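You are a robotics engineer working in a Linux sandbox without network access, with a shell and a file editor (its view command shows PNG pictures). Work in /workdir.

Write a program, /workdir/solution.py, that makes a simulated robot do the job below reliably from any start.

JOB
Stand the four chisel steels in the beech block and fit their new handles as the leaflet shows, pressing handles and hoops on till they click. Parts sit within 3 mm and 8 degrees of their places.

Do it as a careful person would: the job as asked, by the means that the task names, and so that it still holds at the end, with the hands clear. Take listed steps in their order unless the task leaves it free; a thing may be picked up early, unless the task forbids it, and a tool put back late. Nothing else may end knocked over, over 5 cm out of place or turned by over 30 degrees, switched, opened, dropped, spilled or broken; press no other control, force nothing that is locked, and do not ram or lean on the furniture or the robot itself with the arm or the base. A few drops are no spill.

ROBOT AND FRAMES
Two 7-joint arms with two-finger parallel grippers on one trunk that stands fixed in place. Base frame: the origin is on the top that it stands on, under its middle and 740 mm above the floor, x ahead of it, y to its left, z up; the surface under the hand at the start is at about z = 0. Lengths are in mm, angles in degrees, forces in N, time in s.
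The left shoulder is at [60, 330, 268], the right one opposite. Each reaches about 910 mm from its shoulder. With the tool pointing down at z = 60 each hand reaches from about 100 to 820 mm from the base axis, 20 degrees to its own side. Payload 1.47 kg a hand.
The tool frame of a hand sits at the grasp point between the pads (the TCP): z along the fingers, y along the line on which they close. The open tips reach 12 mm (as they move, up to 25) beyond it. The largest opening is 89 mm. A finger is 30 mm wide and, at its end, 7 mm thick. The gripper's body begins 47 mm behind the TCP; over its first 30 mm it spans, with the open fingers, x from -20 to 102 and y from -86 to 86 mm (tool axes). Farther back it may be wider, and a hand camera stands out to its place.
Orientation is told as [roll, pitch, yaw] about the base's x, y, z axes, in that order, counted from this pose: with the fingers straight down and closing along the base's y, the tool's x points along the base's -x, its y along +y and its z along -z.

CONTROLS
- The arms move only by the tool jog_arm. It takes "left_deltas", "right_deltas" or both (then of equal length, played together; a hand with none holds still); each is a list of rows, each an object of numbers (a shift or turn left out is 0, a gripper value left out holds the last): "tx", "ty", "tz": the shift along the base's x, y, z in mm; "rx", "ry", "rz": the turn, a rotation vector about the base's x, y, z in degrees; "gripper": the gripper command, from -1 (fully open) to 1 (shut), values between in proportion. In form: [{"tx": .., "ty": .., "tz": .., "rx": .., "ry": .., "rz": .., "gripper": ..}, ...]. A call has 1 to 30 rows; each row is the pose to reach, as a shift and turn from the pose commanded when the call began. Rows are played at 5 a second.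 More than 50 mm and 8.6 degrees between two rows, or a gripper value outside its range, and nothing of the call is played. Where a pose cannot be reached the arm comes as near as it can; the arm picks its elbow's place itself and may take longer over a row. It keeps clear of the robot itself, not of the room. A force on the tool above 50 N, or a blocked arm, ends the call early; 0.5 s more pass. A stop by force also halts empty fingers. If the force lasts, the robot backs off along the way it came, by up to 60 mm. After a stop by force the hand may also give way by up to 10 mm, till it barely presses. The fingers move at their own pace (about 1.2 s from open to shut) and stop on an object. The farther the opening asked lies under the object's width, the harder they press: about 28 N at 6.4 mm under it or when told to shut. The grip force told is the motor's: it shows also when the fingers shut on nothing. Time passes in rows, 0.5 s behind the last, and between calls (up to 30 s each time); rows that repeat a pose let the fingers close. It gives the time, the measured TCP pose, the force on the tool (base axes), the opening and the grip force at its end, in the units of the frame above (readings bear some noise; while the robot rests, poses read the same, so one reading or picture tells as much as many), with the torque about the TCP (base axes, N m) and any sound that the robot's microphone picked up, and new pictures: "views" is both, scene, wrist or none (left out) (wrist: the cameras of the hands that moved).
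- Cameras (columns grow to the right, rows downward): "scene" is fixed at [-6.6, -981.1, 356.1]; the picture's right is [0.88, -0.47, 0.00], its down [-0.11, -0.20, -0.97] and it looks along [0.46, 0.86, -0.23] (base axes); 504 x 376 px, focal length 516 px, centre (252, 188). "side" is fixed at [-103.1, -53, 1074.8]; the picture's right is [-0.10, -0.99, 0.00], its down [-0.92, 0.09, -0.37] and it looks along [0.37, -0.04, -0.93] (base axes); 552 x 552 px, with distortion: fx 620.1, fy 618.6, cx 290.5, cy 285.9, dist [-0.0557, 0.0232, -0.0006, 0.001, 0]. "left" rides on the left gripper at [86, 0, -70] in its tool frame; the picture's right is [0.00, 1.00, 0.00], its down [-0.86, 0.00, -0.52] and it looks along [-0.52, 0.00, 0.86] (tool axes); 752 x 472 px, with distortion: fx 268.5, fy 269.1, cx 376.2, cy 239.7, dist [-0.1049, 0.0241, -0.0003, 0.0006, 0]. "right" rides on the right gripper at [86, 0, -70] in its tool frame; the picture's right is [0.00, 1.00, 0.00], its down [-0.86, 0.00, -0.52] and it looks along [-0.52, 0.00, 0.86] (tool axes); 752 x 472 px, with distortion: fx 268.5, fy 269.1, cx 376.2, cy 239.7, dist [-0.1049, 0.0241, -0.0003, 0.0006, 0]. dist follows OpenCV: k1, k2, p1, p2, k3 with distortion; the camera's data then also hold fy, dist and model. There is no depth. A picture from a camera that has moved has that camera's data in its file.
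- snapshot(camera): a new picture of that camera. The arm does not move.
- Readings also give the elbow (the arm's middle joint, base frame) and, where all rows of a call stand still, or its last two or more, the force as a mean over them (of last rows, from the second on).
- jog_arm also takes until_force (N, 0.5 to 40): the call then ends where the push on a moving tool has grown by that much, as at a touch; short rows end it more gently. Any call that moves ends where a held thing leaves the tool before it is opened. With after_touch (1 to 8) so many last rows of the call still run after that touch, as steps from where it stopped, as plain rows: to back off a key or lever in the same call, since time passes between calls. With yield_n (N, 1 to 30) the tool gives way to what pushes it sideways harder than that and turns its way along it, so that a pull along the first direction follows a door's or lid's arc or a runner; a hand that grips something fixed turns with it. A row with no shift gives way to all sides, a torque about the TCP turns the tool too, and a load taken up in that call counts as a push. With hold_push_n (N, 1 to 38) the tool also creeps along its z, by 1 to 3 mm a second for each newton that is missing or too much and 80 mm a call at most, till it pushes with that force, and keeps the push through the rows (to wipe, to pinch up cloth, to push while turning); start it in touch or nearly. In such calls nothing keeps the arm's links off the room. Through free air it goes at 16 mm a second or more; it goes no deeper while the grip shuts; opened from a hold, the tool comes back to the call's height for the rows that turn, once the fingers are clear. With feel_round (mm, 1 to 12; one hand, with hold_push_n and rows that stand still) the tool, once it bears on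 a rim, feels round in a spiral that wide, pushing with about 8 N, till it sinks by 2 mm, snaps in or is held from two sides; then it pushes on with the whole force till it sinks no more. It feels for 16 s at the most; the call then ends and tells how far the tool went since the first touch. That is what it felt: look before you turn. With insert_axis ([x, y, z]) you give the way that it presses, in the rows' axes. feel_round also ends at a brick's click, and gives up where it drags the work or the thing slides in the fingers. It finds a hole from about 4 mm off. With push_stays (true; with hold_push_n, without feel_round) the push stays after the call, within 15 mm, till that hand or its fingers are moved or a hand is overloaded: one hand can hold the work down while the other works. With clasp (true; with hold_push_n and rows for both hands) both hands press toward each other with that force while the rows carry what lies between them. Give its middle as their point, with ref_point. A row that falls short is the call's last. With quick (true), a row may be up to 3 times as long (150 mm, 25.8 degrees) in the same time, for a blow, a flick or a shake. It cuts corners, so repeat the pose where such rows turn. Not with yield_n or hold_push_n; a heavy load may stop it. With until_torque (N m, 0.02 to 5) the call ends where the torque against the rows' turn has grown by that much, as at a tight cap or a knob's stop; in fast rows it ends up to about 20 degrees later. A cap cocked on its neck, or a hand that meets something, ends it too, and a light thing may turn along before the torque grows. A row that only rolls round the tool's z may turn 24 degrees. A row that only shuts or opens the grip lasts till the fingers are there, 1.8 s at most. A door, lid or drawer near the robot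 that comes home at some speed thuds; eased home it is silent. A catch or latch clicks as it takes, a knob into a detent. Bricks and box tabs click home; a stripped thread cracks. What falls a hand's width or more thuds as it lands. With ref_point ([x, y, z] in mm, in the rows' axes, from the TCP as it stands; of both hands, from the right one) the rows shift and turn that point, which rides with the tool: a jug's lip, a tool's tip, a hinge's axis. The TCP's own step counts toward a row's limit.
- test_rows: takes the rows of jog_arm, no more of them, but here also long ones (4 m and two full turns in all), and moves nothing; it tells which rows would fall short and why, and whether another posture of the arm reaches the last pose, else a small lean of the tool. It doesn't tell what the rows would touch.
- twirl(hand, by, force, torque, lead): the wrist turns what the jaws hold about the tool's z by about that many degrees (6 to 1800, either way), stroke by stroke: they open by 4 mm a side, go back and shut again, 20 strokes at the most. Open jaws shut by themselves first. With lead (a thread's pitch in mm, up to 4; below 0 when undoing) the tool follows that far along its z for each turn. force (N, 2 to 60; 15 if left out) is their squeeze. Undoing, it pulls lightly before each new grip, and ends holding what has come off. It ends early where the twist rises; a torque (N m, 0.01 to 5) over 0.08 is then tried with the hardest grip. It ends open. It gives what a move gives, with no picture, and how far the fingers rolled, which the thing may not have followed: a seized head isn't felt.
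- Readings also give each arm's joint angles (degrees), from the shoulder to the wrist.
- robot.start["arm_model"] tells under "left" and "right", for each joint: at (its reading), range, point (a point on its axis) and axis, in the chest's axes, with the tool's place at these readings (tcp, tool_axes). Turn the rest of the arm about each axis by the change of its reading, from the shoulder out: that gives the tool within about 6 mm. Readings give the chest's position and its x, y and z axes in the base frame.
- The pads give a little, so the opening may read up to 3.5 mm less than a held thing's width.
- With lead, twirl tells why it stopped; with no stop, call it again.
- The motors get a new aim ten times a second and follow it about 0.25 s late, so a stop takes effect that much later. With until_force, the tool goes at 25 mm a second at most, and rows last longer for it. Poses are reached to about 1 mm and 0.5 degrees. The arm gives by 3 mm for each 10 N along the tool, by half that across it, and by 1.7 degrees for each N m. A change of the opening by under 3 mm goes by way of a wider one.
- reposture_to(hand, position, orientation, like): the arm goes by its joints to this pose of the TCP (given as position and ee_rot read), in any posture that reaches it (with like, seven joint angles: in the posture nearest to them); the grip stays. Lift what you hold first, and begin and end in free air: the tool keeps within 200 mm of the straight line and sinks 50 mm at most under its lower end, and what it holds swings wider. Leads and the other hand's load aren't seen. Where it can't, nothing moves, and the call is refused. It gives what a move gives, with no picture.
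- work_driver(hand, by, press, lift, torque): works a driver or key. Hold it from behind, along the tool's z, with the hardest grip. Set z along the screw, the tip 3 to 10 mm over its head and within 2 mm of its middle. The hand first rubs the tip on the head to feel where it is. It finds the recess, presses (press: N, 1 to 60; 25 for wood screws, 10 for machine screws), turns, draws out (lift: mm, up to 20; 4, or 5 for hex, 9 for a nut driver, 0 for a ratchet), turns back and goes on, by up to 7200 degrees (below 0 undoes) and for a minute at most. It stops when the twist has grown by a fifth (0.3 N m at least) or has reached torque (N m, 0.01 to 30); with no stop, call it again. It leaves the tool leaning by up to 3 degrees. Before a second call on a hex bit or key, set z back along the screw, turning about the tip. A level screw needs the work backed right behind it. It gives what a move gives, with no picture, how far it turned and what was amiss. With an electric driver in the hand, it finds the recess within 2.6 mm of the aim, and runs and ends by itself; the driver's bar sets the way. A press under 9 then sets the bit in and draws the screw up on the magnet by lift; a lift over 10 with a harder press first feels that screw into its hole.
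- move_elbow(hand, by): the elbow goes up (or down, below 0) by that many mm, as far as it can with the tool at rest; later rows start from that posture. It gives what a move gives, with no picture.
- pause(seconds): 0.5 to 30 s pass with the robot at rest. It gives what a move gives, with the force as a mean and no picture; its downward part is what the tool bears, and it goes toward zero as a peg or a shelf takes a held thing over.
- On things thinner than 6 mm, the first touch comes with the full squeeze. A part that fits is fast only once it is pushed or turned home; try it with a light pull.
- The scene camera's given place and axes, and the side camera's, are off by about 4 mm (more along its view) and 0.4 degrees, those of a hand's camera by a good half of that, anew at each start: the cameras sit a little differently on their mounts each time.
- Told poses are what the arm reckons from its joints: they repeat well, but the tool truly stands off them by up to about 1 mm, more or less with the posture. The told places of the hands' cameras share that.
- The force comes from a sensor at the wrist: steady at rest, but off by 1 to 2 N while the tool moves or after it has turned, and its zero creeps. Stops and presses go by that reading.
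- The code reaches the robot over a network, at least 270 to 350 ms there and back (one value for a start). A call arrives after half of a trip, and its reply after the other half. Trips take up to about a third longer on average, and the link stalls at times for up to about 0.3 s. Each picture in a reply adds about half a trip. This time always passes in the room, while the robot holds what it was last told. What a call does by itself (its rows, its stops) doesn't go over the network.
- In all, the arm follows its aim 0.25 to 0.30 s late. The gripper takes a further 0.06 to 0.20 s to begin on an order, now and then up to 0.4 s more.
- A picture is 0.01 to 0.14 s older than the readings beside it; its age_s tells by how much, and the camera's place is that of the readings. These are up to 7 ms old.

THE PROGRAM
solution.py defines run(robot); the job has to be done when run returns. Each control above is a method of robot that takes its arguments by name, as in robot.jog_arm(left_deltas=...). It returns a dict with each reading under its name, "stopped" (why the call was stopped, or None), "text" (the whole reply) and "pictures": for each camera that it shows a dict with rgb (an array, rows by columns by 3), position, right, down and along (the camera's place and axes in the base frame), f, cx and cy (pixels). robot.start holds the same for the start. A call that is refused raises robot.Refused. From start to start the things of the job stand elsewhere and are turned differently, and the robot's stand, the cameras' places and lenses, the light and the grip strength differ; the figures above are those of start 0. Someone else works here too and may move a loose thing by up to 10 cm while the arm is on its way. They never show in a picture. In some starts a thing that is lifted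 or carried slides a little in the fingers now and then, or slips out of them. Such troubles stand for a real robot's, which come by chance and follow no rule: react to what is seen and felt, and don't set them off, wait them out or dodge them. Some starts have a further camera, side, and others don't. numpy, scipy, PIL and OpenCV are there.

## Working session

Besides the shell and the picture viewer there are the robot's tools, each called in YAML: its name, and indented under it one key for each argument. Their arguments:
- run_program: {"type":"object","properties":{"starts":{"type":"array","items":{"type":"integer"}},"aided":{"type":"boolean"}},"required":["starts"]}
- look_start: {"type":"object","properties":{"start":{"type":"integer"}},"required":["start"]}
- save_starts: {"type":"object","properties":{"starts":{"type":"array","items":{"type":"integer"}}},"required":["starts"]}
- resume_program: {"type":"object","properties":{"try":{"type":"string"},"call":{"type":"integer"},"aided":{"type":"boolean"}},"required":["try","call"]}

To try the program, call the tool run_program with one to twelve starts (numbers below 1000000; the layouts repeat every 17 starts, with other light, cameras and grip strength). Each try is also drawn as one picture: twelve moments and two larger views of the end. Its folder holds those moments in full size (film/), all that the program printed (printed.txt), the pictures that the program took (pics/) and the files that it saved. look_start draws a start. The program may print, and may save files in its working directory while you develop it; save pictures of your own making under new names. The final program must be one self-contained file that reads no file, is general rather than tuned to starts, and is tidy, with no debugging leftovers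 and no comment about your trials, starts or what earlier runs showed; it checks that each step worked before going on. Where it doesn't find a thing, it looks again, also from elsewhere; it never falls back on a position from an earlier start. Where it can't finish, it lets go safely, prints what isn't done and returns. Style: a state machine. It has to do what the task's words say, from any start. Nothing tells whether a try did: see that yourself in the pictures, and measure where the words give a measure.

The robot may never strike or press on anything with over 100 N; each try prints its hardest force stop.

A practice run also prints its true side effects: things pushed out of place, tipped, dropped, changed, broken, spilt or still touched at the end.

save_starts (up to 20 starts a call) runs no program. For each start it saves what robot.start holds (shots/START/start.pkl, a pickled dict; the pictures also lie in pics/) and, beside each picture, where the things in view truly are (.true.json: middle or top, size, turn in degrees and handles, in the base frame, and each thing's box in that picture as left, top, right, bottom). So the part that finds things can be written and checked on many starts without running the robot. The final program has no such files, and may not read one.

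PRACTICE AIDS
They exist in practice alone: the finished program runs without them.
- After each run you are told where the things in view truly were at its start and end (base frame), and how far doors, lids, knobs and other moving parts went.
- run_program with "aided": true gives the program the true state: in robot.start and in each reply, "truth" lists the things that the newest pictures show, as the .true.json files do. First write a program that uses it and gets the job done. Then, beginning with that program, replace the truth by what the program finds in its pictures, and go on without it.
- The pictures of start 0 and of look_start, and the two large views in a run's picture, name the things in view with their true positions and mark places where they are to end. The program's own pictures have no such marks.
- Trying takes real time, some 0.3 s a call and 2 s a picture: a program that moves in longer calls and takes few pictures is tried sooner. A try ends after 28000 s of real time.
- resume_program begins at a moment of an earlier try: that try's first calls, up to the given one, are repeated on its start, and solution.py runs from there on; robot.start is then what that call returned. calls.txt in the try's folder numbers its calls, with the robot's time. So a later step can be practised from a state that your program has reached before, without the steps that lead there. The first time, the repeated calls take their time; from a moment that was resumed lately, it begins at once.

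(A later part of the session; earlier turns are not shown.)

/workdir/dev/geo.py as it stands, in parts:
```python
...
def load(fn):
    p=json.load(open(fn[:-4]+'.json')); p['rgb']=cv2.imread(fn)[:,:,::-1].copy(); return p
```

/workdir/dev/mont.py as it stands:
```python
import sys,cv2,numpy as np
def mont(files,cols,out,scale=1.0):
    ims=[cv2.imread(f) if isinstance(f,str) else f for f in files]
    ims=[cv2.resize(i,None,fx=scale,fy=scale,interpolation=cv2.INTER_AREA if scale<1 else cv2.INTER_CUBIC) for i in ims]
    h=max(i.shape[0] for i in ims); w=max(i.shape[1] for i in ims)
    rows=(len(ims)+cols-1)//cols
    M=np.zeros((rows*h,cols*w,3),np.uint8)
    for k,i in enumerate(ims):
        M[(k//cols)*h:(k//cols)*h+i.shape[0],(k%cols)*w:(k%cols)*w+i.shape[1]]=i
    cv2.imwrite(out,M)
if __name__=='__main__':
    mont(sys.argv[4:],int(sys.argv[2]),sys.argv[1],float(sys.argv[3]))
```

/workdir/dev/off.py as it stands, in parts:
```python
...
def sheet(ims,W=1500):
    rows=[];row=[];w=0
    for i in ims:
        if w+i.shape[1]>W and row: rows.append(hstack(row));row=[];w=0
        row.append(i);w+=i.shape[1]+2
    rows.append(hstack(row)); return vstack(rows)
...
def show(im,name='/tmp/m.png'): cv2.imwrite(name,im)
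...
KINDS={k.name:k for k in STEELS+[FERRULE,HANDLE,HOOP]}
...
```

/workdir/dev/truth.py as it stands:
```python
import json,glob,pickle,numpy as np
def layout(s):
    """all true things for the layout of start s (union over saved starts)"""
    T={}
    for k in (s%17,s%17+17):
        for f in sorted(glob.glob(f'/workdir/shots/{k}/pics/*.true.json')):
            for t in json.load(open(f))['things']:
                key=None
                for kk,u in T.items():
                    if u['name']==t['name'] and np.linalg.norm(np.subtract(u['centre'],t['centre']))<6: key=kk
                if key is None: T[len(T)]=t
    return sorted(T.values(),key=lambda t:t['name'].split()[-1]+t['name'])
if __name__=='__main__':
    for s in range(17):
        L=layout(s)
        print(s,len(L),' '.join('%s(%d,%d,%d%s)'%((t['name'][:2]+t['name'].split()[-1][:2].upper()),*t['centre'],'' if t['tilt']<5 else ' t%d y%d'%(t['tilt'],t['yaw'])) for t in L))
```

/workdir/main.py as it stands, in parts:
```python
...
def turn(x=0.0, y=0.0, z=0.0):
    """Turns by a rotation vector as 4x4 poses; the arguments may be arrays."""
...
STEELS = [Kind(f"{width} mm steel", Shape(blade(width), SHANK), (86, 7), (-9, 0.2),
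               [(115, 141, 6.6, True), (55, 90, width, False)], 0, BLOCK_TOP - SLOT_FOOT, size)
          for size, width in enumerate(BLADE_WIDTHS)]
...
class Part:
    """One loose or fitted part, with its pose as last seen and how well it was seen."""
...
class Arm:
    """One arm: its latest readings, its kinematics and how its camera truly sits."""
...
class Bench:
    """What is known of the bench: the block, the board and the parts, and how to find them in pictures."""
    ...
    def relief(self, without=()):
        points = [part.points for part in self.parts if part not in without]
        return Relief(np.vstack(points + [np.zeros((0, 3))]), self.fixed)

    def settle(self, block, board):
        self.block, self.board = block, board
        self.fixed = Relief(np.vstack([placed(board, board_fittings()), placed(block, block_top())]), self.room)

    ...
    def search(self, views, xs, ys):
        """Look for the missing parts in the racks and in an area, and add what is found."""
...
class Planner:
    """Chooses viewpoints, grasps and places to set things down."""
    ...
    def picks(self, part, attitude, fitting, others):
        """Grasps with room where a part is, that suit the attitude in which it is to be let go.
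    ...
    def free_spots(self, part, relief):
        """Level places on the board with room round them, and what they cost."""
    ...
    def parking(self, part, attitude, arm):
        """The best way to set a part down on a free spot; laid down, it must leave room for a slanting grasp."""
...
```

```bash
cd /workdir; head -c 9000 runs/015_start1/log.txt | cut -c1-200
```

```text
#0 t0 survey
    found 10 (417,384,0)0.60 16 (337,464,0)0.63 22 (417,464,0)0.63 han(122,-9,0)0.72 han(514,-100,0)0.71 han(381,-140,0)0.70 han(458,-138,0)0.67 fer(395,153,0)0.80 fer(198,132,0)0.76 fer(377,508,0)0.7
#23 t72 choose
  locate 10 mm steel [417.2 384.8  89. ] -> slot 0
    fit 10 mm steel 1 0.56 [417.9 383.9  89.4] d [ 0.7 -0.9  0.4] lean 1
    plan 10 mm steel left 0.9 fit +0 +0 w 6.6 22.6
    fit 10 mm steel 1 0.54 [418.  384.7  90. ] d [0.1 0.8 0.6] lean 1
   #29 jog_arm 4  [416.5 383.8 157.2] F [0.  0.2 0. ] w 22.7
   #32 jog_arm  STOP stopped in row 9 (left hand): the held thing left the tool;  [284.1 267.1 231.4] F [-0.1  0.   0. ] w 0.0
!! carry: the left arm was stopped: stopped in row 9 (left hand): the held thing left the tool; the commanded pose is now the measured one
#32 t120 recover
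!! a 10 mm steel is not where it was
#34 t124 search_nearby
    found 16 (337,464,0)0.63 22 (417,464,0)0.63 han(122,-9,0)0.72 han(514,-100,0)0.71 han(381,-140,0)0.70 han(458,-138,0)0.67 fer(395,153,0)0.80 fer(198,132,0)0.76 fer(377,508,0)0.73 fer(312,556,0)0.6
#38 t138 choose
  locate 16 mm steel [337.2 464.8  89.1] -> slot 1
    fit 16 mm steel 1 0.62 [338.3 464.4  89.3] d [ 1.1 -0.3  0.1] lean 1
    plan 16 mm steel left 0.4 fit +0 +0 w 6.6 22.6
    fit 16 mm steel 1 0.51 [337.3 464.5  89.1] d [-1.   0.  -0.2] lean 1
   #43 jog_arm 4  [337.1 464.7 156.9] F [-0.1  0.   0. ] w 22.7
   #45 jog_arm  STOP stopped in row 6 (left hand): the held thing left the tool;  [336.6 464.5 205.3] F [0.1 0.  0. ] w 0.0
!! take: the left arm was stopped: stopped in row 6 (left hand): the held thing left the tool; the commanded pose is now the measured one
#45 t160 recover
!! a 16 mm steel is not where it was
#47 t163 search_nearby
   #52 jog_arm  STOP stopped in row 4 (left hand): the force on the tool passed i [303.5 428.2 156.3] F [-4.9  1.1  1.2] w 88.3
!! search_nearby: the left arm was stopped: stopped in row 4 (left hand): the force on the tool passed its limit at 50 N (the readings are from after the stop); the commanded pose is now the measured 
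#52 t180 recover
#53 t182 choose
#53 t182 survey
    found 22 (417,464,0)0.63 han(122,-9,0)0.72 han(514,-100,0)0.71 han(381,-140,0)0.70 han(458,-138,0)0.67 fer(395,153,0)0.80 fer(198,132,0)0.76 fer(377,508,0)0.73 fer(312,556,0)0.68 30 (456,86,85)0.6
#72 t239 choose
  locate 22 mm steel [417.1 464.9  89. ] -> slot 2
    fit 22 mm steel 1 0.15 [418.  465.1  88.4] d [ 0.9  0.2 -0.6] lean 4
!! a 22 mm steel is not where it was
#74 t271 search_nearby
    found han(122,-9,0)0.72 han(514,-100,0)0.71 han(381,-140,0)0.70 han(458,-138,0)0.67 fer(395,153,0)0.80 fer(198,132,0)0.76 fer(377,508,0)0.73 fer(312,556,0)0.68 30 (456,86,85)0.65 hoo(363,83,0)0.81
#79 t291 choose
  locate 10 mm steel [292.3 322.7  19.3] -> slot 0
    fit 10 mm steel 2 0.20 [291.9 321.6  22.2] d [-0.4 -1.1  2.9] lean 84
!! a 10 mm steel is not where it was
#81 t312 search_nearby
    found han(122,-9,0)0.72 han(514,-100,0)0.71 han(381,-140,0)0.70 han(458,-138,0)0.67 fer(395,153,0)0.80 fer(198,132,0)0.76 fer(377,508,0)0.73 fer(312,556,0)0.68 30 (456,86,85)0.65 hoo(363,83,0)0.81
#86 t333 choose
  locate 10 mm steel [310.9 310.1  18.4] -> slot 0
    fit 10 mm steel 2 0.66 [310.9 310.4  18.9] d [-0.1  0.2  0.4] lean 86
!! approach: no way found to take a 10 mm steel
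#88 t342 recover
#89 t345 choose
  locate 16 mm steel [350.8  51.7  16.5] -> slot 1
    fit 16 mm steel 2 0.42 [351.3  51.9  17.3] d [0.5 0.1 0.8] lean 85
    shows 0.07 [0.3 0.  0.1] [-0.1  0.   0. ] [395.9 153.   20.2]
    fit ferrule 1 0.11 [395.2 153.3  19.9] d [-0.7  0.3 -0.3] lean 0
!! a ferrule is not where it was
#93 t361 search_nearby
    found han(122,-9,0)0.72 han(514,-100,0)0.71 han(381,-140,0)0.70 han(458,-138,0)0.67 fer(198,132,0)0.76 fer(377,508,0)0.73 fer(312,556,0)0.68 30 (456,86,85)0.65 hoo(363,83,0)0.81 hoo(409,57,0)0.80 
#97 t375 choose
  locate 16 mm steel [351.3  51.9  17.3] -> slot 1
    fit 16 mm steel 2 0.33 [351.1  51.6  12.8] d [-0.2 -0.2 -4.5] lean 86
    fit 16 mm steel 2 0.34 [351.   51.6  12. ] d [-0.1  0.  -0.7] lean 87
!! a 16 mm steel is not where it was
#99 t383 search_nearby
    found han(122,-9,0)0.72 han(514,-100,0)0.71 han(381,-140,0)0.70 han(458,-138,0)0.67 fer(198,132,0)0.76 fer(377,508,0)0.73 fer(312,556,0)0.68 30 (456,86,85)0.65 hoo(363,83,0)0.81 hoo(409,57,0)0.80 
#104 t407 choose
  locate 16 mm steel [483.5 -73.6   9.5] -> slot 1
    fit 16 mm steel 2 0.35 [481.6 -75.   11. ] d [-1.9 -1.4  1.5] lean 94
!! a 16 mm steel is not where it was
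#107 t433 search_nearby
    found han(122,-9,0)0.72 han(514,-100,0)0.71 han(381,-140,0)0.70 han(458,-138,0)0.67 fer(198,132,0)0.76 fer(377,508,0)0.73 fer(312,556,0)0.68 30 (456,86,85)0.65 hoo(363,83,0)0.81 hoo(409,57,0)0.80 
#114 t465 choose
#114 t465 survey
    found han(122,-9,0)0.72 han(514,-100,0)0.71 han(381,-140,0)0.70 han(458,-138,0)0.67 fer(198,132,0)0.76 fer(377,508,0)0.73 fer(312,556,0)0.68 30 (456,86,85)0.65 hoo(363,83,0)0.81 hoo(409,57,0)0.80 
#135 t542 choose
  locate 16 mm steel [268.5 -12.5  18.6] -> slot 1
    fit 16 mm steel 2 0.31 [269.6 -11.8  19.4] d [1.1 0.7 0.8] lean 85
!! a 16 mm steel is not where it was
#138 t577 search_nearby
    found han(122,-9,0)0.72 han(514,-100,0)0.71 han(381,-140,0)0.70 han(458,-138,0)0.67 fer(198,132,0)0.76 fer(377,508,0)0.73 fer(312,556,0)0.68 30 (456,86,85)0.65 hoo(363,83,0)0.81 hoo(409,57,0)0.80 
#147 t610 choose
  locate 16 mm steel [334.8  51.7  16.1] -> slot 1
    fit 16 mm steel 2 0.50 [334.   51.8  14.1] d [-0.7  0.1 -2. ] lean 90
    shows 0.07 [0. 0. 0.] [-0.  -0.1 -0. ] [198.9 132.7  20.2]
    fit ferrule 1 0.09 [199.3 132.9  19.8] d [ 0.4  0.1 -0.4] lean 0
!! a ferrule is not where it was
#151 t642 search_nearby
    found han(122,-9,0)0.72 han(514,-100,0)0.71 han(381,-140,0)0.70 han(458,-138,0)0.67 fer(377,508,0)0.73 fer(312,556,0)0.68 30 (456,86,85)0.65 hoo(363,83,0)0.81 hoo(409,57,0)0.80 hoo(90,-209,0)0.76 
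#160 t673 choose
  locate 16 mm steel [334.   51.8  14.1] -> slot 1
    fit 16 mm steel 2 0.49 [334.2  50.3  14.2] d [ 0.2 -1.5  0.1] lean 95
    shows 0.13 [0.4 0.5 0.5] [-0.3  0.3  0.4] [457.   86.4  18.9]
    fit 30 mm steel 1 0.09 [457.   86.6  17.5] d [-0.   0.1 -1.4] lean 86
!! a 30 mm steel is not where it was
#163 t684 search_nearby
    found han(122,-9,0)0.72 han(514,-100,0)0.71 han(381,-140,0)0.70 han(458,-138,0)0.67 fer(377,508,0)0.73 fer(312,556,0)0.68 hoo(363,83,0)0.81 hoo(409,57,0)0.80 hoo(90,-209,0)0.76 22 (477,449,87)0.42
#169 t704 choose
  locate 16 mm steel [334.2  50.3  14.2] -> slot 1
    fit 16 mm steel 2 0.51 [334.4  50.5  15.4] d [0.2 0.2 1.2] lean 90
    shows 0.12 [-1.1  0.8 -0.1] [ 0.2  0.4 -0. ] [363.3  83.8  18.5]
    fit hoop 1 0.18 [367.2  85.1  18.1] d [ 3.9  1.3 -0.4] lean 0
!! a hoop is not where it was
#173 t720 search_nearby
    found han(122,-9,0)0.72 han(514,-100,0)0.71 han(381,-140,0)0.70 han(458,-138,0)0.67 fer(377,508,0)0.73 fer(312,556,0)0.68 hoo(409,57,0)0.80 hoo(90,-209,0)0.76 22 (477,449,87)0.42 10 (310,310,85)0.
#177 t737 choose
  locate 16 mm steel [334.4  50.5  15.4] -> slot 1
    fit 16 mm steel 2 0.51 [334.7  50.3  15.5] d [ 0.3 -0.3  0.1] lean 90
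    shows 0.16 [-0.   0.1 -1.5] [-0.  -0.2  0. ] [409.2  57.   18.3]
    fit hoop 1 0.15 [409.1  60.6  18.1] d [-0.1  3.6 -0.3] lean 0
!! a hoop is not where it was
#180 t748 search_nearby
    found han(122,-9,0)0.72 han(514,-100,0)0.71 han
```

View /workdir/runs/015_start1/film.png

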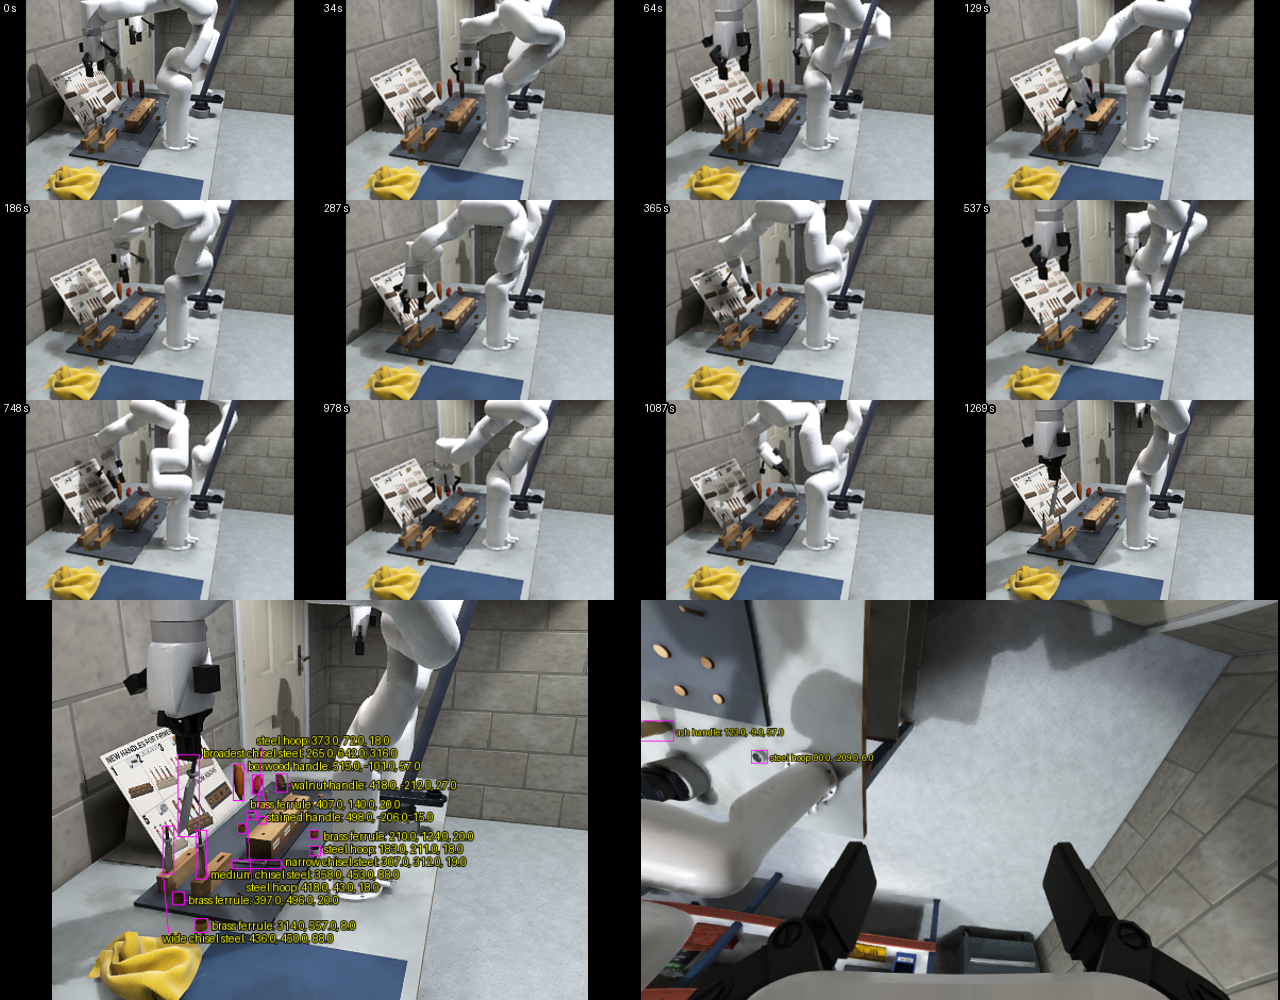

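```bash
cd /workdir; cut -c1-150 runs/015_start4/log.txt | grep -v "choose" | head -130; sed -n 26,33p runs/015_start1/calls.txt; sed -n 40,46p runs/015_start1/calls.txt
```

```text
#0 t0 survey
    found 10 (468,235,0)0.59 16 (388,315,1)0.61 22 (468,315,1)0.59 han(231,-49,0)0.76 han(461,-74,0)0.69 han(246,-133,0)0.63 han(219,-319,0)0.61 fer(3
  locate 10 mm steel [469.  235.3  88.3] -> slot 0
    fit 10 mm steel 1 0.66 [468.4 235.4  89.2] d [-0.6  0.1  1. ] lean 1
    plan 10 mm steel left 0.5 fit +1 +0 w 6.6 22.6
    fit 10 mm steel 1 0.52 [469.  235.7  90.6] d [0.5 0.3 1.3] lean 1
    plan 10 mm steel left 0.2 fit +0 +0 w 6.6 22.6
    fit 10 mm steel 1 0.52 [470.4 235.3  91.5] d [ 1.4 -0.4  0.9] lean 0
   #32 jog_arm 4  [472.  235.3 158.3] F [0.2 0.3 0.1] w 22.8
    measure_held 0.67 [ 2.5 -0.3 -1.1] [ 0.2  1.7 -0.5]
    measure_seat 0.88 [ 0.5 -0.2  0.2] [-0. -0.  0.]
    measure_held 0.68 [ 0.6 -0.4 -0.2] [-0.1 -0.3  1.7]
    measure_seat 0.88 [-0.4  0.3  0. ] [-0. -0. -0.]
   #38 jog_arm 3 STOP stopped in row 20 (left hand): the force on the tool changed [338.9 116.9 170.6] F [ 0.4 -0.2  0.7] w 6.8
    check 0.54 [ 0.9 -0.   0.4] [ 0.   1.2 -0.1]
  locate 16 mm steel [388.9 315.4  88. ] -> slot 1
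    fit 16 mm steel 1 0.64 [390.  316.   89.2] d [1.1 0.6 1.2] lean 1
    plan 16 mm steel left 0.4 fit +0 +0 w 6.6 22.6
    fit 16 mm steel 1 0.54 [389.3 315.5  89.7] d [-0.6 -0.6  0.6] lean 0
   #45 jog_arm 4  [387.6 316.8 156.9] F [0.  0.4 0. ] w 22.4
    measure_held 0.68 [-0.2 -0.3 -0.8] [-0.1 -0.6  4.5]
    measure_seat 0.88 [ 0.1  0.1 -0.3] [-0.  0.  0.]
   #50 jog_arm 3 STOP stopped in row 21 (left hand): the force on the tool changed [335.5  38.8 169.1] F [0.4 0.3 0.2] w 6.8
    check 0.52 [ 0.8 -0.3  0.6] [-0.   0.9  0.2]
  locate 22 mm steel [468.9 315.4  87.8] -> slot 2
    fit 22 mm steel 1 0.60 [469.1 315.8  89.5] d [0.2 0.3 1.7] lean 1
    shows 0.43 [-0.   0.1 -0. ] [ 0.1 -0.2  0. ] [340.3 263.5  19.5]
    plan 22 mm steel left 0.4 fit +0 +0 w 6.6 22.6
    fit 22 mm steel 1 0.52 [469.6 315.7  91. ] d [ 0.6 -0.   1.5] lean 0
   #57 jog_arm 4  [469.9 317.9 157.6] F [-0.2  0.   0.3] w 22.8
    measure_held 0.65 [ 1.5 -0.1 -1. ] [0.  1.  2.4]
    measure_seat 0.90 [-0.2 -0.1 -0.1] [-0.  0. -0.]
   #62 jog_arm 3 STOP stopped in row 20 (left hand): the force on the tool changed [336.9 -39.2 169.5] F [0.4 0.2 0.2] w 6.8
    check 0.53 [ 0.7 -0.1  0.7] [-0.   0.9  0.3]
  locate 30 mm steel [423.2 187.6  18.6] -> slot 3
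    fit 30 mm steel 2 0.69 [422.6 188.   17.7] d [-0.6  0.4 -0.9] lean 85
    plan ferrule left 15.3 PARK [460.1  70.1  11.6] +0 +0 w 23 39
    fit ferrule 1 0.75 [466.2  18.   19.7] d [-0.2  1.1 -0. ] lean 0
   #70 jog_arm 4  [470.6  21.5  39.1] F [-0.5 -0.2  0. ] w 39.2
    measure_held 0.67 [-0.7  0.6  0.4] [ 0.7 -0.7  0. ]
   #75 jog_arm 3 STOP stopped in row 7 (left hand): the force on the tool changed  [464.5  73.9  39.4] F [ 0.4  0.  -0.2] w 23.2
  locate 30 mm steel [422.6 188.   17.7] -> slot 3
    fit 30 mm steel 2 0.72 [422.8 187.7  17.9] d [ 0.2 -0.3  0.2] lean 85
    plan ferrule left 14.9 PARK [480.1 120.1  11.6] +0 +0 w 23 39
    fit ferrule 1 0.73 [459.8  69.4  19.6] d [-0.3 -0.6 -0.5] lean 0
   #83 jog_arm 4  [459.3  69.2  40. ] F [-0.1  0.1  0.1] w 38.8
    measure_held 0.63 [ 0.7  0.3 -1.1] [ 0.2 -2.   0. ]
   #88 jog_arm 3 STOP stopped in row 7 (left hand): the force on the tool changed  [481.1 119.9  40.1] F [0.2 0.2 0.4] w 22.8
  locate 30 mm steel [422.8 187.7  17.9] -> slot 3
    fit 30 mm steel 2 0.63 [423.3 187.6  18.8] d [ 0.5 -0.1  0.9] lean 87
    plan ferrule left 17.1 PARK [460.   60.1  11.6] +0 +0 w 23 39
    fit ferrule 1 0.61 [481.6 117.6  16.4] d [ 0.7 -2.2 -3.6] lean 178
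    fit ferrule 1 0.62 [481.6 117.4  16.1] d [ 0.  -0.2 -0.3] lean 178
    plan 30 mm steel left 14.5 PARK [430.1  18.3  14. ] -2 -4 w 30 39
   #100 jog_arm 4  [421.2 177.5  39.6] F [-0.1 -0.1  0.3] w 38.4
    measure_held 0.66 [-0.1  0.6  1. ] [ 0.1 -1.1  0.2]
   #105 jog_arm 3 STOP stopped in row 7 (left hand): the force on the tool changed  [431.   77.8  39.7] F [0.1 0.2 0.4] w 30.0
  locate 30 mm steel [430.3  89.1  19.2] -> slot 3
    fit 30 mm steel 2 0.71 [430.4  88.6  17.6] d [ 0.  -0.5 -1.7] lean 85
    shows 0.41 [-0.2  1.3 -0.6] [0.7 0.  0. ] [481.6 117.4  16.1]
    plan 30 mm steel left 8.1 fit +40 -44 w 6.6 22.6
   #113 jog_arm 4  [430.5 155.6  43.4] F [ 0.  -0.1  0.4] w 22.4
    measure_held 0.69 [-1.1 -0.3  0.3] [-0.  -0.6 -0.6]
    measure_seat 0.92 [ 0.2  0.  -0.4] [-0. -0.  0.]
   #118 jog_arm 3 STOP stopped in row 21 (left hand): the force on the tool changed [ 353.8 -116.5  168.5] F [ 0.2 -0.1  0. ] w 6.8
    check 0.64 [-0.5  0.3  0.5] [-0.1 -0.2  0. ]
  locate ferrule [235.  259.3  19.3] -> slot 0
    fit ferrule 1 0.72 [234.8 259.   18.9] d [-0.1 -0.3 -0.4] lean 0
    plan ferrule right 1.7 fit +0 +0 w 23 39
    fit ferrule 1 0.70 [235.  257.9  19. ] d [ 0.2 -1.1  0. ] lean 0
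   #127 jog_arm 4  [235.7 257.8  38.9] F [0.1 0.2 0. ] w 38.8
    measure_held 0.47 [ 0.4 -0.1 -0.5] [-1.1  0.6  0. ]
    measure_held 0.52 [ 0.2 -0.3 -0.7] [0.2 9.4 0. ]
    measure_held 0.49 [ 0.1 -0.4 -0.1] [-0.2 -9.3  0. ]
    measure_held 0.27 [ 2.9 -0.2  1.4] [ 0.7  8.  -0. ]
    measure_held 0.26 [-4.  -0.3  1. ] [ -0.2 -17.7  -0. ]
    measure_held 0.21 [ 1.3 -0.3  0.8] [ 0.2  6.1 -0. ]
    measure_held 0.15 [-0.6 -0.4 -1.2] [ 0.1  2.  -0. ]
    measure_held 0.22 [-0.2 -0.3 -0.9] [ 0.3 -4.3  0. ]
    measure_held 0.17 [-4.3 -0.2  1.3] [ 0.1 -0.3 -0. ]
    measure_seat 0.49 [ 0.3 -0.4  0. ] [0.1 0.8 0.1]
   #132 jog_arm 3 STOP stopped in row 17 (right hand): the force on the tool change [337.9 116.6 167.1] F [-0.1  0.   0.2] w 23.2
    check 0.44 [ 0.2  0.2 -0.4] [-0.4 -0.3  0. ]
  locate ferrule [340.3 263.5  19.5] -> slot 1
    fit ferrule 1 0.76 [339.8 263.9  19.1] d [-0.6  0.4 -0.4] lean 0
    plan ferrule left 1.6 fit +0 +0 w 23 39
    fit ferrule 1 0.68 [339.4 263.8  19.1] d [-0.3 -0.1  0. ] lean 0
   #140 jog_arm 4  [339.4 264.2  38.8] F [0.  0.2 0. ] w 39.2
    measure_held 0.52 [ 1.1  0.3 -0.6] [ 0.7 -0.7  0. ]
    measure_seat 0.58 [ 0.2 -0.1  0. ] [-0.1  1.2  0.4]
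    measure_held 0.55 [ 0.8 -0.1 -0.5] [ 0.7  0.4 -0. ]
    measure_seat 0.58 [0.2 0.1 0. ] [-0.1 -0.2  0.5]
   #146 jog_arm 3 STOP stopped in row 6 (left hand): the force on the tool changed  [338.6  38.  196.3] F [-1.1  0.2  0.2] w 23.2
   #147 jog_arm 8 STOP stopped in row 4 (left hand): the force on the tool changed  [338.8  37.7 195.8] F [-0.8 -0.2 -0.6] w 23.2
   #148 jog_arm 14  [338.2  37.9 167.2] F [-4.4  1.3  7.3] w 23.2
    check 0.49 [-0.1  0.3 -1.4] [-0.4  0.5  0. ]
  locate ferrule [388.3 358.5  19.6] -> slot 2
    fit ferrule 1 0.72 [387.7 358.2  19.1] d [-0.5 -0.3 -0.5] lean 0
    plan ferrule left 1.7 fit +0 +0 w 23 39
    fit ferrule 1 0.73 [388.  357.9  19.1] d [ 0.3 -0.4  0. ] lean 0
   #155 jog_arm 4  [387.9 368.   41.4] F [ 0.  -0.1  0.4] w 39.2
    measure_held 0.59 [ 2.  -0.2 -1.9] [-0.5 -0.5 -0. ]
    measure_seat 0.58 [-0.5 -0.1  0.1] [-0.1  0.1 -0.5]
   #160 jog_arm 3 STOP stopped in row 18 (left hand): the force on the tool changed [345.2 -33.4 170. ] F [-0.4  0.2  0.8] w 23.2
    check 0.63 [ 0.8 -0.2  1.1] [-0.7  1.9  0. ]
  locate ferrule [481.6 117.4  16.1] -> slot 3
    fit ferrule 2 0.77 [481.7 119.1  19.6] d [0.1 1.7 3.4] lean 0
    fit ferrule 2 0.77 [481.7 119.2  19.6] d [0. 0. 0.] lean 0
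    plan ferrule left 0.7 fit +0 +0 w 23 39
    fit ferrule 1 0.73 [481.  120.   19.5] d [-0.7  0.8 -0. ] lean 0
   #168 jog_arm 4  [481.  120.1  39.3] F [ 0.1  0.3 -0.2] w 39.6
    measure_held 0.49 [ 0.3  1.  -0.8] [-0.7 -0.2 -0. ]
    measure_held 0.49 [ 0.3  0.9 -1. ] [ 0.3 10.5  0. ]
    measure_held 0.40 [0.2 1.  0.2] [ 1.2 -0.4 -0. ]
    measure_held 0.25 [ 3.1 -0.2  0.3] [-0.6 10.4  0. ]
    measure_held 0.27 [-2.9  0.4  0.1] [  0.3 -12.6   0. ]
    measure_held 0.31 [0.3 0.  1.2] [-0.3  4.4  0. ]
    measure_held 0.14 [ 0.  -0.6 -0.3] [ 0.4  1.2 -0. ]
    measure_held 0.14 [-1.2 -0.8 -0.6] [0.3 0.7 0. ]
    measure_held 0.12 [-0.4  0.   0.8] [ 0.  -4.8 -0. ]
    measure_seat 0.60 [-0.5  0.4  0.1] [-0.2 -0.1 -0.1]
   #173 jog_arm 3 STOP stopped in row 17 (left hand): the force on the tool changed [ 335.  -115.7  167.6] F [0.2 0.3 0.1] w 23.2
    check 0.49 [ 0.1  0.1 -0.5] [-0.1 -0.6  0. ]
  locate handle [ 219.8 -319.7   69.3] -> slot 0
    fit handle 1 0.66 [ 220.4 -319.3   68.9] d [ 0.6  0.4 -0.4] lean 0
    plan handle left 1.1 fit +0 +0 w 31.6 47.6
    fit handle 1 0.65 [ 220.  -318.5   68.9] d [-0.4  0.8 -0. ] lean 0
   #183 jog_arm 4  [ 222.4 -316.5   87.1] F [-0.1  0.3  0. ] w 47.2
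    measure_held 0.64 [ 0.7  0.8 -0.1] [-0.7  0.5  0. ]
    measure_seat 0.50 [0.4 1.1 0.1] [-0.2 -0.2 -0. ]
26 103.4 s jog_arm
27 106.5 s jog_arm
28 108.2 s jog_arm
29 112.8 s jog_arm
30 115.3 s jog_arm
31 117.4 s jog_arm
32 120.3 s jog_arm
33 122.6 s jog_arm
40 146.6 s jog_arm
41 148.5 s jog_arm
42 150.2 s jog_arm
43 154.9 s jog_arm
44 157.1 s jog_arm
45 159.6 s jog_arm
46 161.7 s jog_arm
```

```bash
cd /workdir; cut -c1-150 runs/015_start4/log.txt | grep -v "choose" | sed -n 131,160p; cat > dev/dbg.py <<'EOF'
"""dbg.py RUN pattern [max]  -> /tmp/m.png"""
from off import *
import re
run=glob.glob(f'/workdir/runs/{sys.argv[1]}')[0]; F=[f for f in sorted(glob.glob(run+'/dbg/*.jpg')) if re.search(sys.argv[2],os.path.basename(f))][:int(sys.argv[3]) if len(sys.argv)>3 else 24]
h=int(sys.argv[4]) if len(sys.argv)>4 else 260
ims=[cv2.imread(f) for f in F]; ims=[cv2.resize(i,None,fx=min(1,h/i.shape[0]),fy=min(1,h/i.shape[0]),interpolation=cv2.INTER_AREA) for i in ims]
show(sheet(ims,1400))
EOF
cd dev; python3 dbg.py 015_start4 '^(036|116|130_...|143|144|158|171|186|187|188|189|19.|20[0-3])_.*(held|seat|check)' 30; ls ../runs/015_start4/dbg | grep -v state | awk -F_ '{print $1"_"$3}' | uniq -c | sed -n 40,75p | tr '\n' ' '
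```

```text
   #188 jog_arm 3 STOP stopped in row 17 (left hand): the force on the tool changed heard: snap [338.  120.  217.8] F [-0.1  0.1 -1.5] w 31.2
    check 0.73 [-0.3 -0.5 -0.1] [ 0.1  0.1 -0. ]
  locate handle [ 246.9 -133.4   69.2] -> slot 1
    fit handle 1 0.65 [ 247.  -133.1   68.7] d [ 0.1  0.3 -0.4] lean 0
    plan handle right 0.9 fit +0 +1 w 31.6 47.6
    fit handle 1 0.62 [ 247.  -133.6   68.7] d [-0.  -0.5  0. ] lean 0
   #196 jog_arm 4  [ 243.3 -128.2   87.6] F [-0.3 -0.2 -0.1] w 47.6
    measure_held 0.50 [ 0.2 -0.2 -0.3] [ 0.3 -0.4  0. ]
    measure_held 0.27 [-4.  -0.1  3.4] [0.3 1.4 0. ]
    measure_held 0.19 [ 0.2 -0.  -0.2] [-0.4 -3.7  0. ]
    measure_held 0.24 [0.7 0.5 0.2] [-0.4 -3.2 -0. ]
    measure_held 0.27 [-1.2  0.   0.3] [-1.   0.5 -0. ]
    measure_held 0.32 [ 2.3 -0.3 -1.1] [ 0.8 -1.2 -0. ]
    measure_held 0.20 [-1.6 -0.3 -0.1] [ 1.7 -0.7  0. ]
    measure_held 0.33 [ 1.2 -1.3 -1.9] [-1.4  2.9 -0. ]
    measure_held 0.29 [-0.1 -0.2  0.1] [ 0.3 -9.2 -0. ]
    measure_seat 0.17 [ 0.5 -0.2  0. ] [ 0.1  0.8 -0.1]
!! align: slot 2 doesn't show where it should
#199 t599 recover
    measure_held 0.52 [-0.1 -0.1  0.1] [ 0. -0.  0.]
    measure_seat 0.16 [ 0.1  0.5 -0. ] [-0.7  0.2 -0.1]
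!! align: slot 2 doesn't show where it should
#201 t603 recover
    measure_held 0.50 [ 0.  0. -0.] [-0.1  0.2  0. ]
    measure_held 0.23 [-3.1  0.2  2.2] [-0.2  1.9 -0. ]
    measure_held 0.24 [ 0.9  0.2 -1.4] [-0.2 -3.5  0. ]
    measure_held 0.27 [ 2.  -0.2 -0.3] [ 0.7 -1.9  0. ]
    measure_held 0.31 [-2.1 -0.   2.5] [ 0.2 -1.1  0. ]
    measure_held 0.32 [ 2.   0.1 -0.2] [ 0.4 -2.  -0. ]
    measure_held 0.20 [-1.6 -0.2 -0.1] [ 1.3  1.  -0. ]
      1 138_fit.jpg       1 143_held.jpg       1 143_seat.jpg       1 144_held.jpg       1 144_seat.jpg       1 150_check.jpg       1 151_fit.jpg       1 153_fit.jpg       1 158_held.jpg       1 158_seat.jpg       1 162_check.jpg       4 164_fit.jpg       1 166_fit.jpg       9 171_held.jpg       1 171_seat.jpg       1 175_check.jpg       1 177_fit.jpg       1 181_fit.jpg       1 186_held.jpg       1 186_seat.jpg       1 190_check.jpg       1 192_fit.jpg       1 194_fit.jpg       9 199_held.jpg       1 199_seat.jpg       1 201_held.jpg       1 201_seat.jpg       9 203_held.jpg       1 203_seat.jpg       9 205_held.jpg       1 205_seat.jpg       9 207_held.jpg       1 207_seat.jpg       9 209_held.jpg       1 209_seat.jpg       9 211_held.jpg 
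```

View /tmp/m.png

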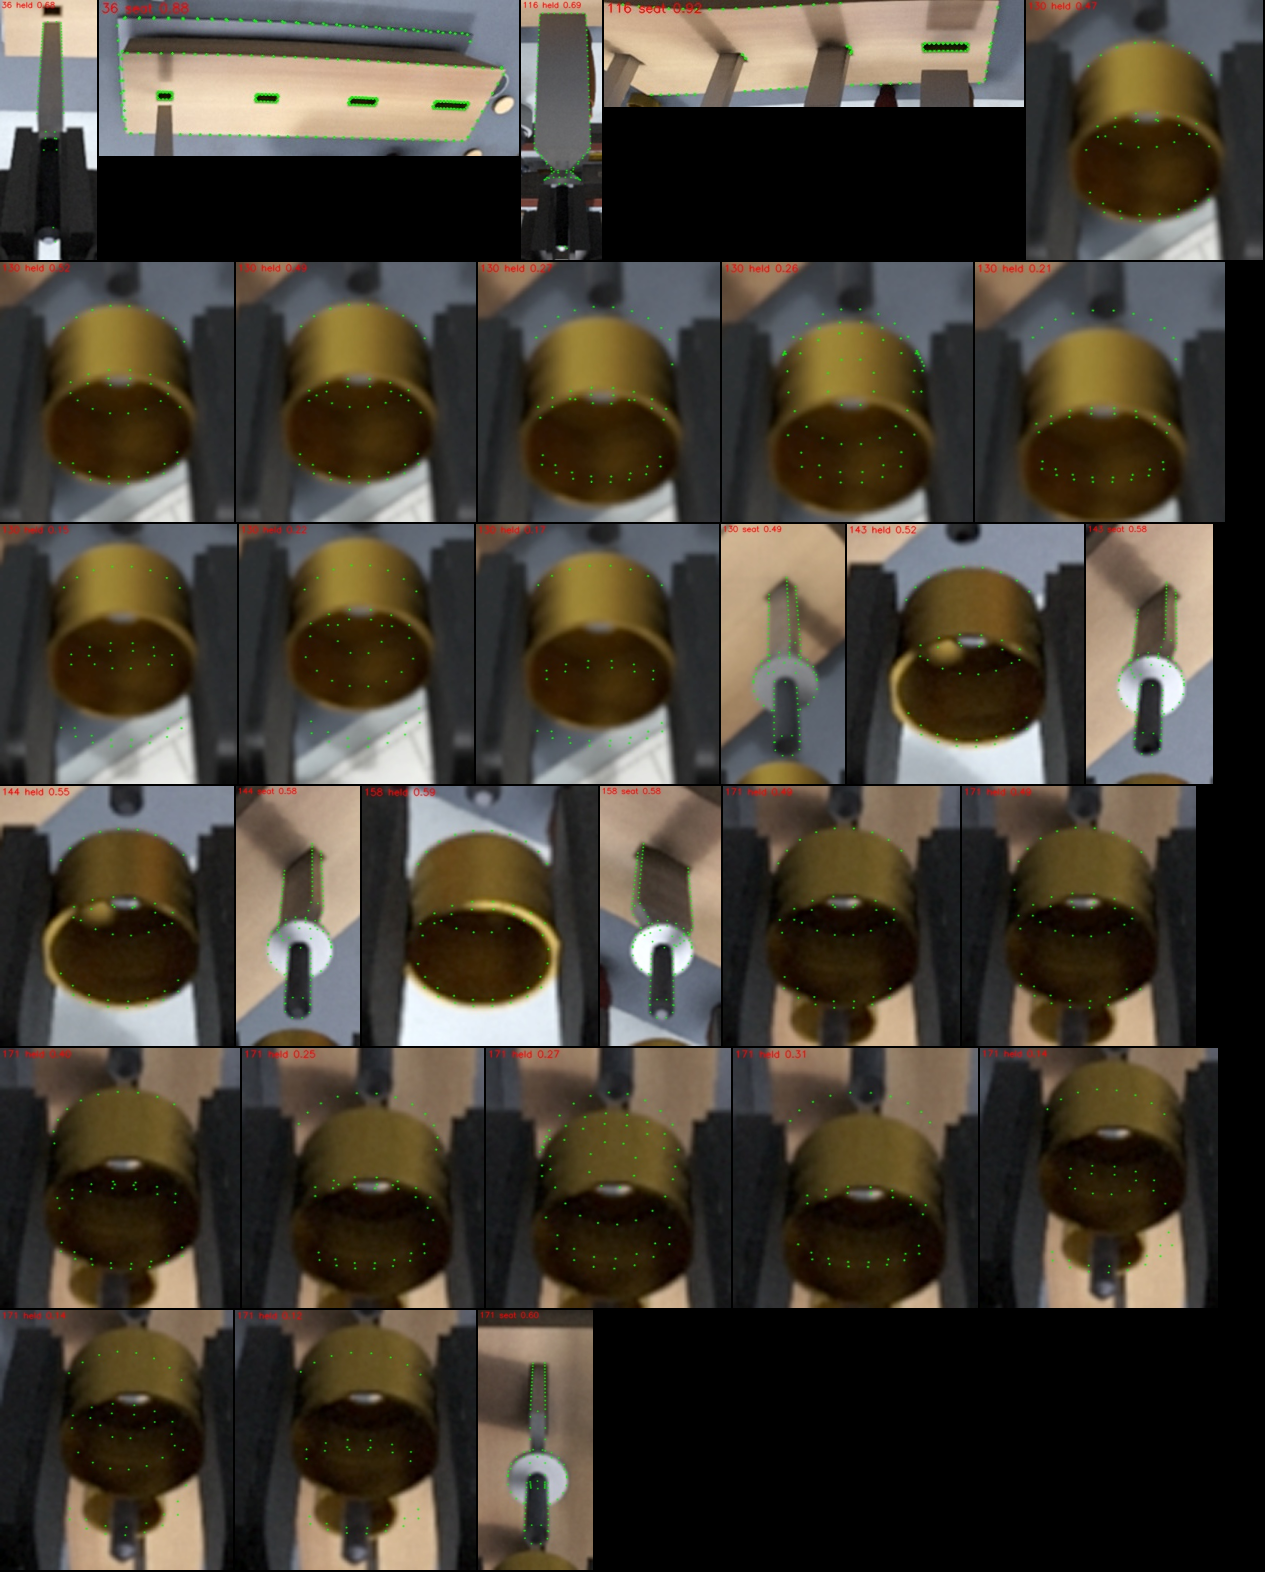

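```bash
cd /workdir/dev; ls ../runs/015_start4/pics | grep png | sed -n 60,80p | tr '\n' ' '; python3 - <<'EOF'
from off import *
r='/workdir/runs/015_start4/'
ims=[cv2.imread(f) for f in [glob.glob(r+'dbg/186*seat*')[0],glob.glob(r+'dbg/199*seat*')[0],sorted(glob.glob(r+'dbg/199*held*'))[0]]]
F=sorted(glob.glob(r+'pics/*right.png')); print(F[-3:])
ims.append(cv2.imread(F[-5])[:,150:600])
show(sheet(ims,1400))
EOF
```

```text
189_left.png 191_left.png 197_left.png 201_left.png 202_left.png 203_left.png 206_left.png 211_left.png 216_left.png 218_right.png 222_left.png 228_left.png 232_left.png 234_right.png 237_right.png 242_right.png 244_right.png 246_right.png 248_right.png 251_right.png 253_right.png ['/workdir/runs/015_start4/pics/352_right.png', '/workdir/runs/015_start4/pics/354_right.png', '/workdir/runs/015_start4/pics/356_right.png']
```

View /tmp/m.png

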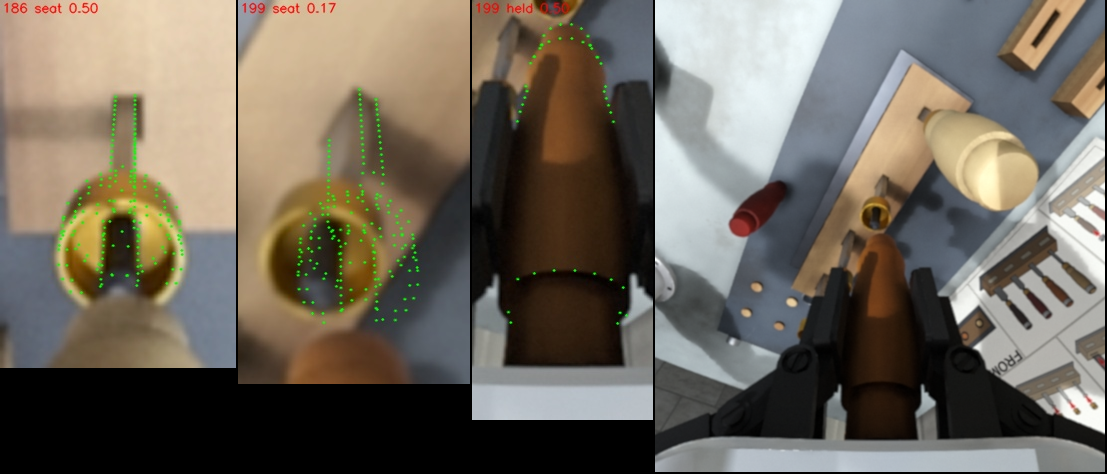

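```bash
cd /workdir; grep -n -B6 -A2 "fell short" runs/015_start1/log.txt | cut -c1-170 | head -40; grep -A22 "^#23[1-9]" runs/015_start1/log.txt | cut -c1-170 | tail -22; cat >> dev/off.py <<'EOF'
def state(run,n):
    d=glob.glob(f'/workdir/runs/{run}')[0]; S=pickle.load(open(f'{d}/dbg/state{n:03d}.pkl','rb')); B=Bench(); B.settle(S['block'],S['board'])
    for nm,p,sc,size,fit,col in S['parts']:
        q=Part(KINDS[nm],p,sc); q.size,q.fitted,q.colour=size,fit,col; B.parts.append(q)
    st=pickle.load(open('/workdir/shots/0/start.pkl','rb')); arms=[Arm(n,st) for n in('left','right')]
    for a,m in zip(arms,S['mounts']): a.mount=m
    return B,arms
EOF
cd dev; python3 - <<'EOF'
from off import *
B,arms=state('015_start1',86); P=Planner(B,arms); p=[q for q in B.parts if q.kind is STEELS[0]][0]; print(p.pose)
for face in (0,180):
    att=turn(y=86)@turn(z=face); pk=P.picks(p,att,False,B.relief([p])); print(len(pk),[round(r[0],1) for r in pk[:4]])
    m=P.parking(p,att,arms[0]); print(m and m.cost)
print(P.free_spots(p,B.relief([p])))
EOF
```

```text
128-   #206 move_elbow   out of reach, approached as far as the arm can: row 1 [168.7 510.9 229.8] F [ 0.4 -0.4  0.1] w 88.8
129-    found han(122,-9,0)0.72 han(514,-100,0)0.71 han(381,-140,0)0.70 han(458,-138,0)0.67 fer(312,556,0)0.68 hoo(90,-209,0)0.76 22 (477,449,87)0.40 10 (310,310,85)0.66 
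130-#221 t889 choose
131-  locate 22 mm steel [477.6 449.2  12.5] -> slot 2
132-    fit 22 mm steel 2 0.40 [478.1 449.6  12.8] d [0.5 0.4 0.2] lean 86
133-    plan 22 mm steel left 13.4 PARK [408.7 331.8  13.8] +8 +8 w 22 38
134:!! approach: the left arm fell short of its goal
135-#227 t917 recover
136:!! recover: the left arm fell short of its goal
137-#228 t919 recover
138-#230 t922 choose
139-  locate 30 mm steel [468.8  67.9  19.9] -> slot 3
140:!! locate: the left arm fell short of its goal
141-#231 t926 recover
142-#232 t928 choose
  locate 30 mm steel [468.8  67.9  19.9] -> slot 3
    fit 30 mm steel 2 0.64 [466.2  70.3  21.4] d [-2.6  2.4  1.4] lean 85
    fit 30 mm steel 2 0.64 [466.1  70.3  21.3] d [-0.   0.  -0.1] lean 86
    shows 0.33 [ 0.1  0.5 -0.4] [ 1.8 -0.2  1.2] [334.7  49.3  15.9]
    shows 0.27 [-0.5  0.3  0.4] [-0.2 -0.3 -0. ] [409.6 137.   19.9]
    fit ferrule 1 0.76 [406.1 139.2  19.9] d [-3.6  2.2 -0. ] lean 0
    fit ferrule 1 0.76 [406.  139.2  19.9] d [-0. -0. -0.] lean 0
    plan 30 mm steel left 11.8 fit +40 -44 w 6.6 22.6
   #240 jog_arm 4  [462.1 134.7  50.7] F [-0.2  0.1  0.1] w 22.7
   #242 jog_arm  STOP stopped in row 5 (left hand): the held thing left the tool;  [462.  134.9  84.5] F [-0.1  0.1 -0.5] w 0.0
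!! take: the left arm was stopped: stopped in row 5 (left hand): the held thing left the tool; the commanded pose is now the measured one
#242 t960 recover
!! a 30 mm steel is not where it was
#244 t964 search_nearby
    found han(122,-9,0)0.72 han(514,-100,0)0.71 han(381,-140,0)0.70 han(458,-138,0)0.67 fer(312,556,0)0.68 hoo(90,-209,0)0.76 22 (478,449,86)0.40 10 (310,310,85)0.66 hoo(
#250 t987 choose
#250 t987 survey
    found han(122,-9,0)0.72 han(514,-100,0)0.71 han(381,-140,0)0.70 han(458,-138,0)0.67 fer(312,556,0)0.68 hoo(90,-209,0)0.76 22 (478,449,86)0.40 10 (310,310,85)0.66 hoo(
#268 t1045 choose
  locate 30 mm steel [464.2  74.5  18.4] -> slot 3
    fit 30 mm steel 2 0.69 [463.5  74.5  19.1] d [-0.7  0.   0.8] lean 86
    shows 0.26 [-0.3  0.   0.7] [0.  1.6 0.6] [334.7  49.3  15.9]
[[  0.07   0.03  -1.   382.73]
 [ -0.     1.     0.03 308.28]
 [  1.    -0.     0.07  13.14]
 [  0.     0.     0.     1.  ]]
0 []
None
0 []
None
(array([[ 408.71,  259.95,   12.03],
       [ 218.31,  499.63,   12.3 ],
       [ 418.79,  209.97,   11.97],
       [ 188.61,  319.58,   12.07],
       [ 239.5 , -210.33,   11.39],
       [ 189.5 , -210.41,   11.38],
       [ 268.29,  509.72,   12.33],
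       [ 378.64,  299.9 ,   12.08],
       [ 409.18,  -20.05,   11.67],
       [ 238.46,  409.67,   12.19]]), array([0.48, 0.53, 0.66, 1.1 , 1.31, 1.34, 1.53, 1.59, 1.64, 1.86]))
```

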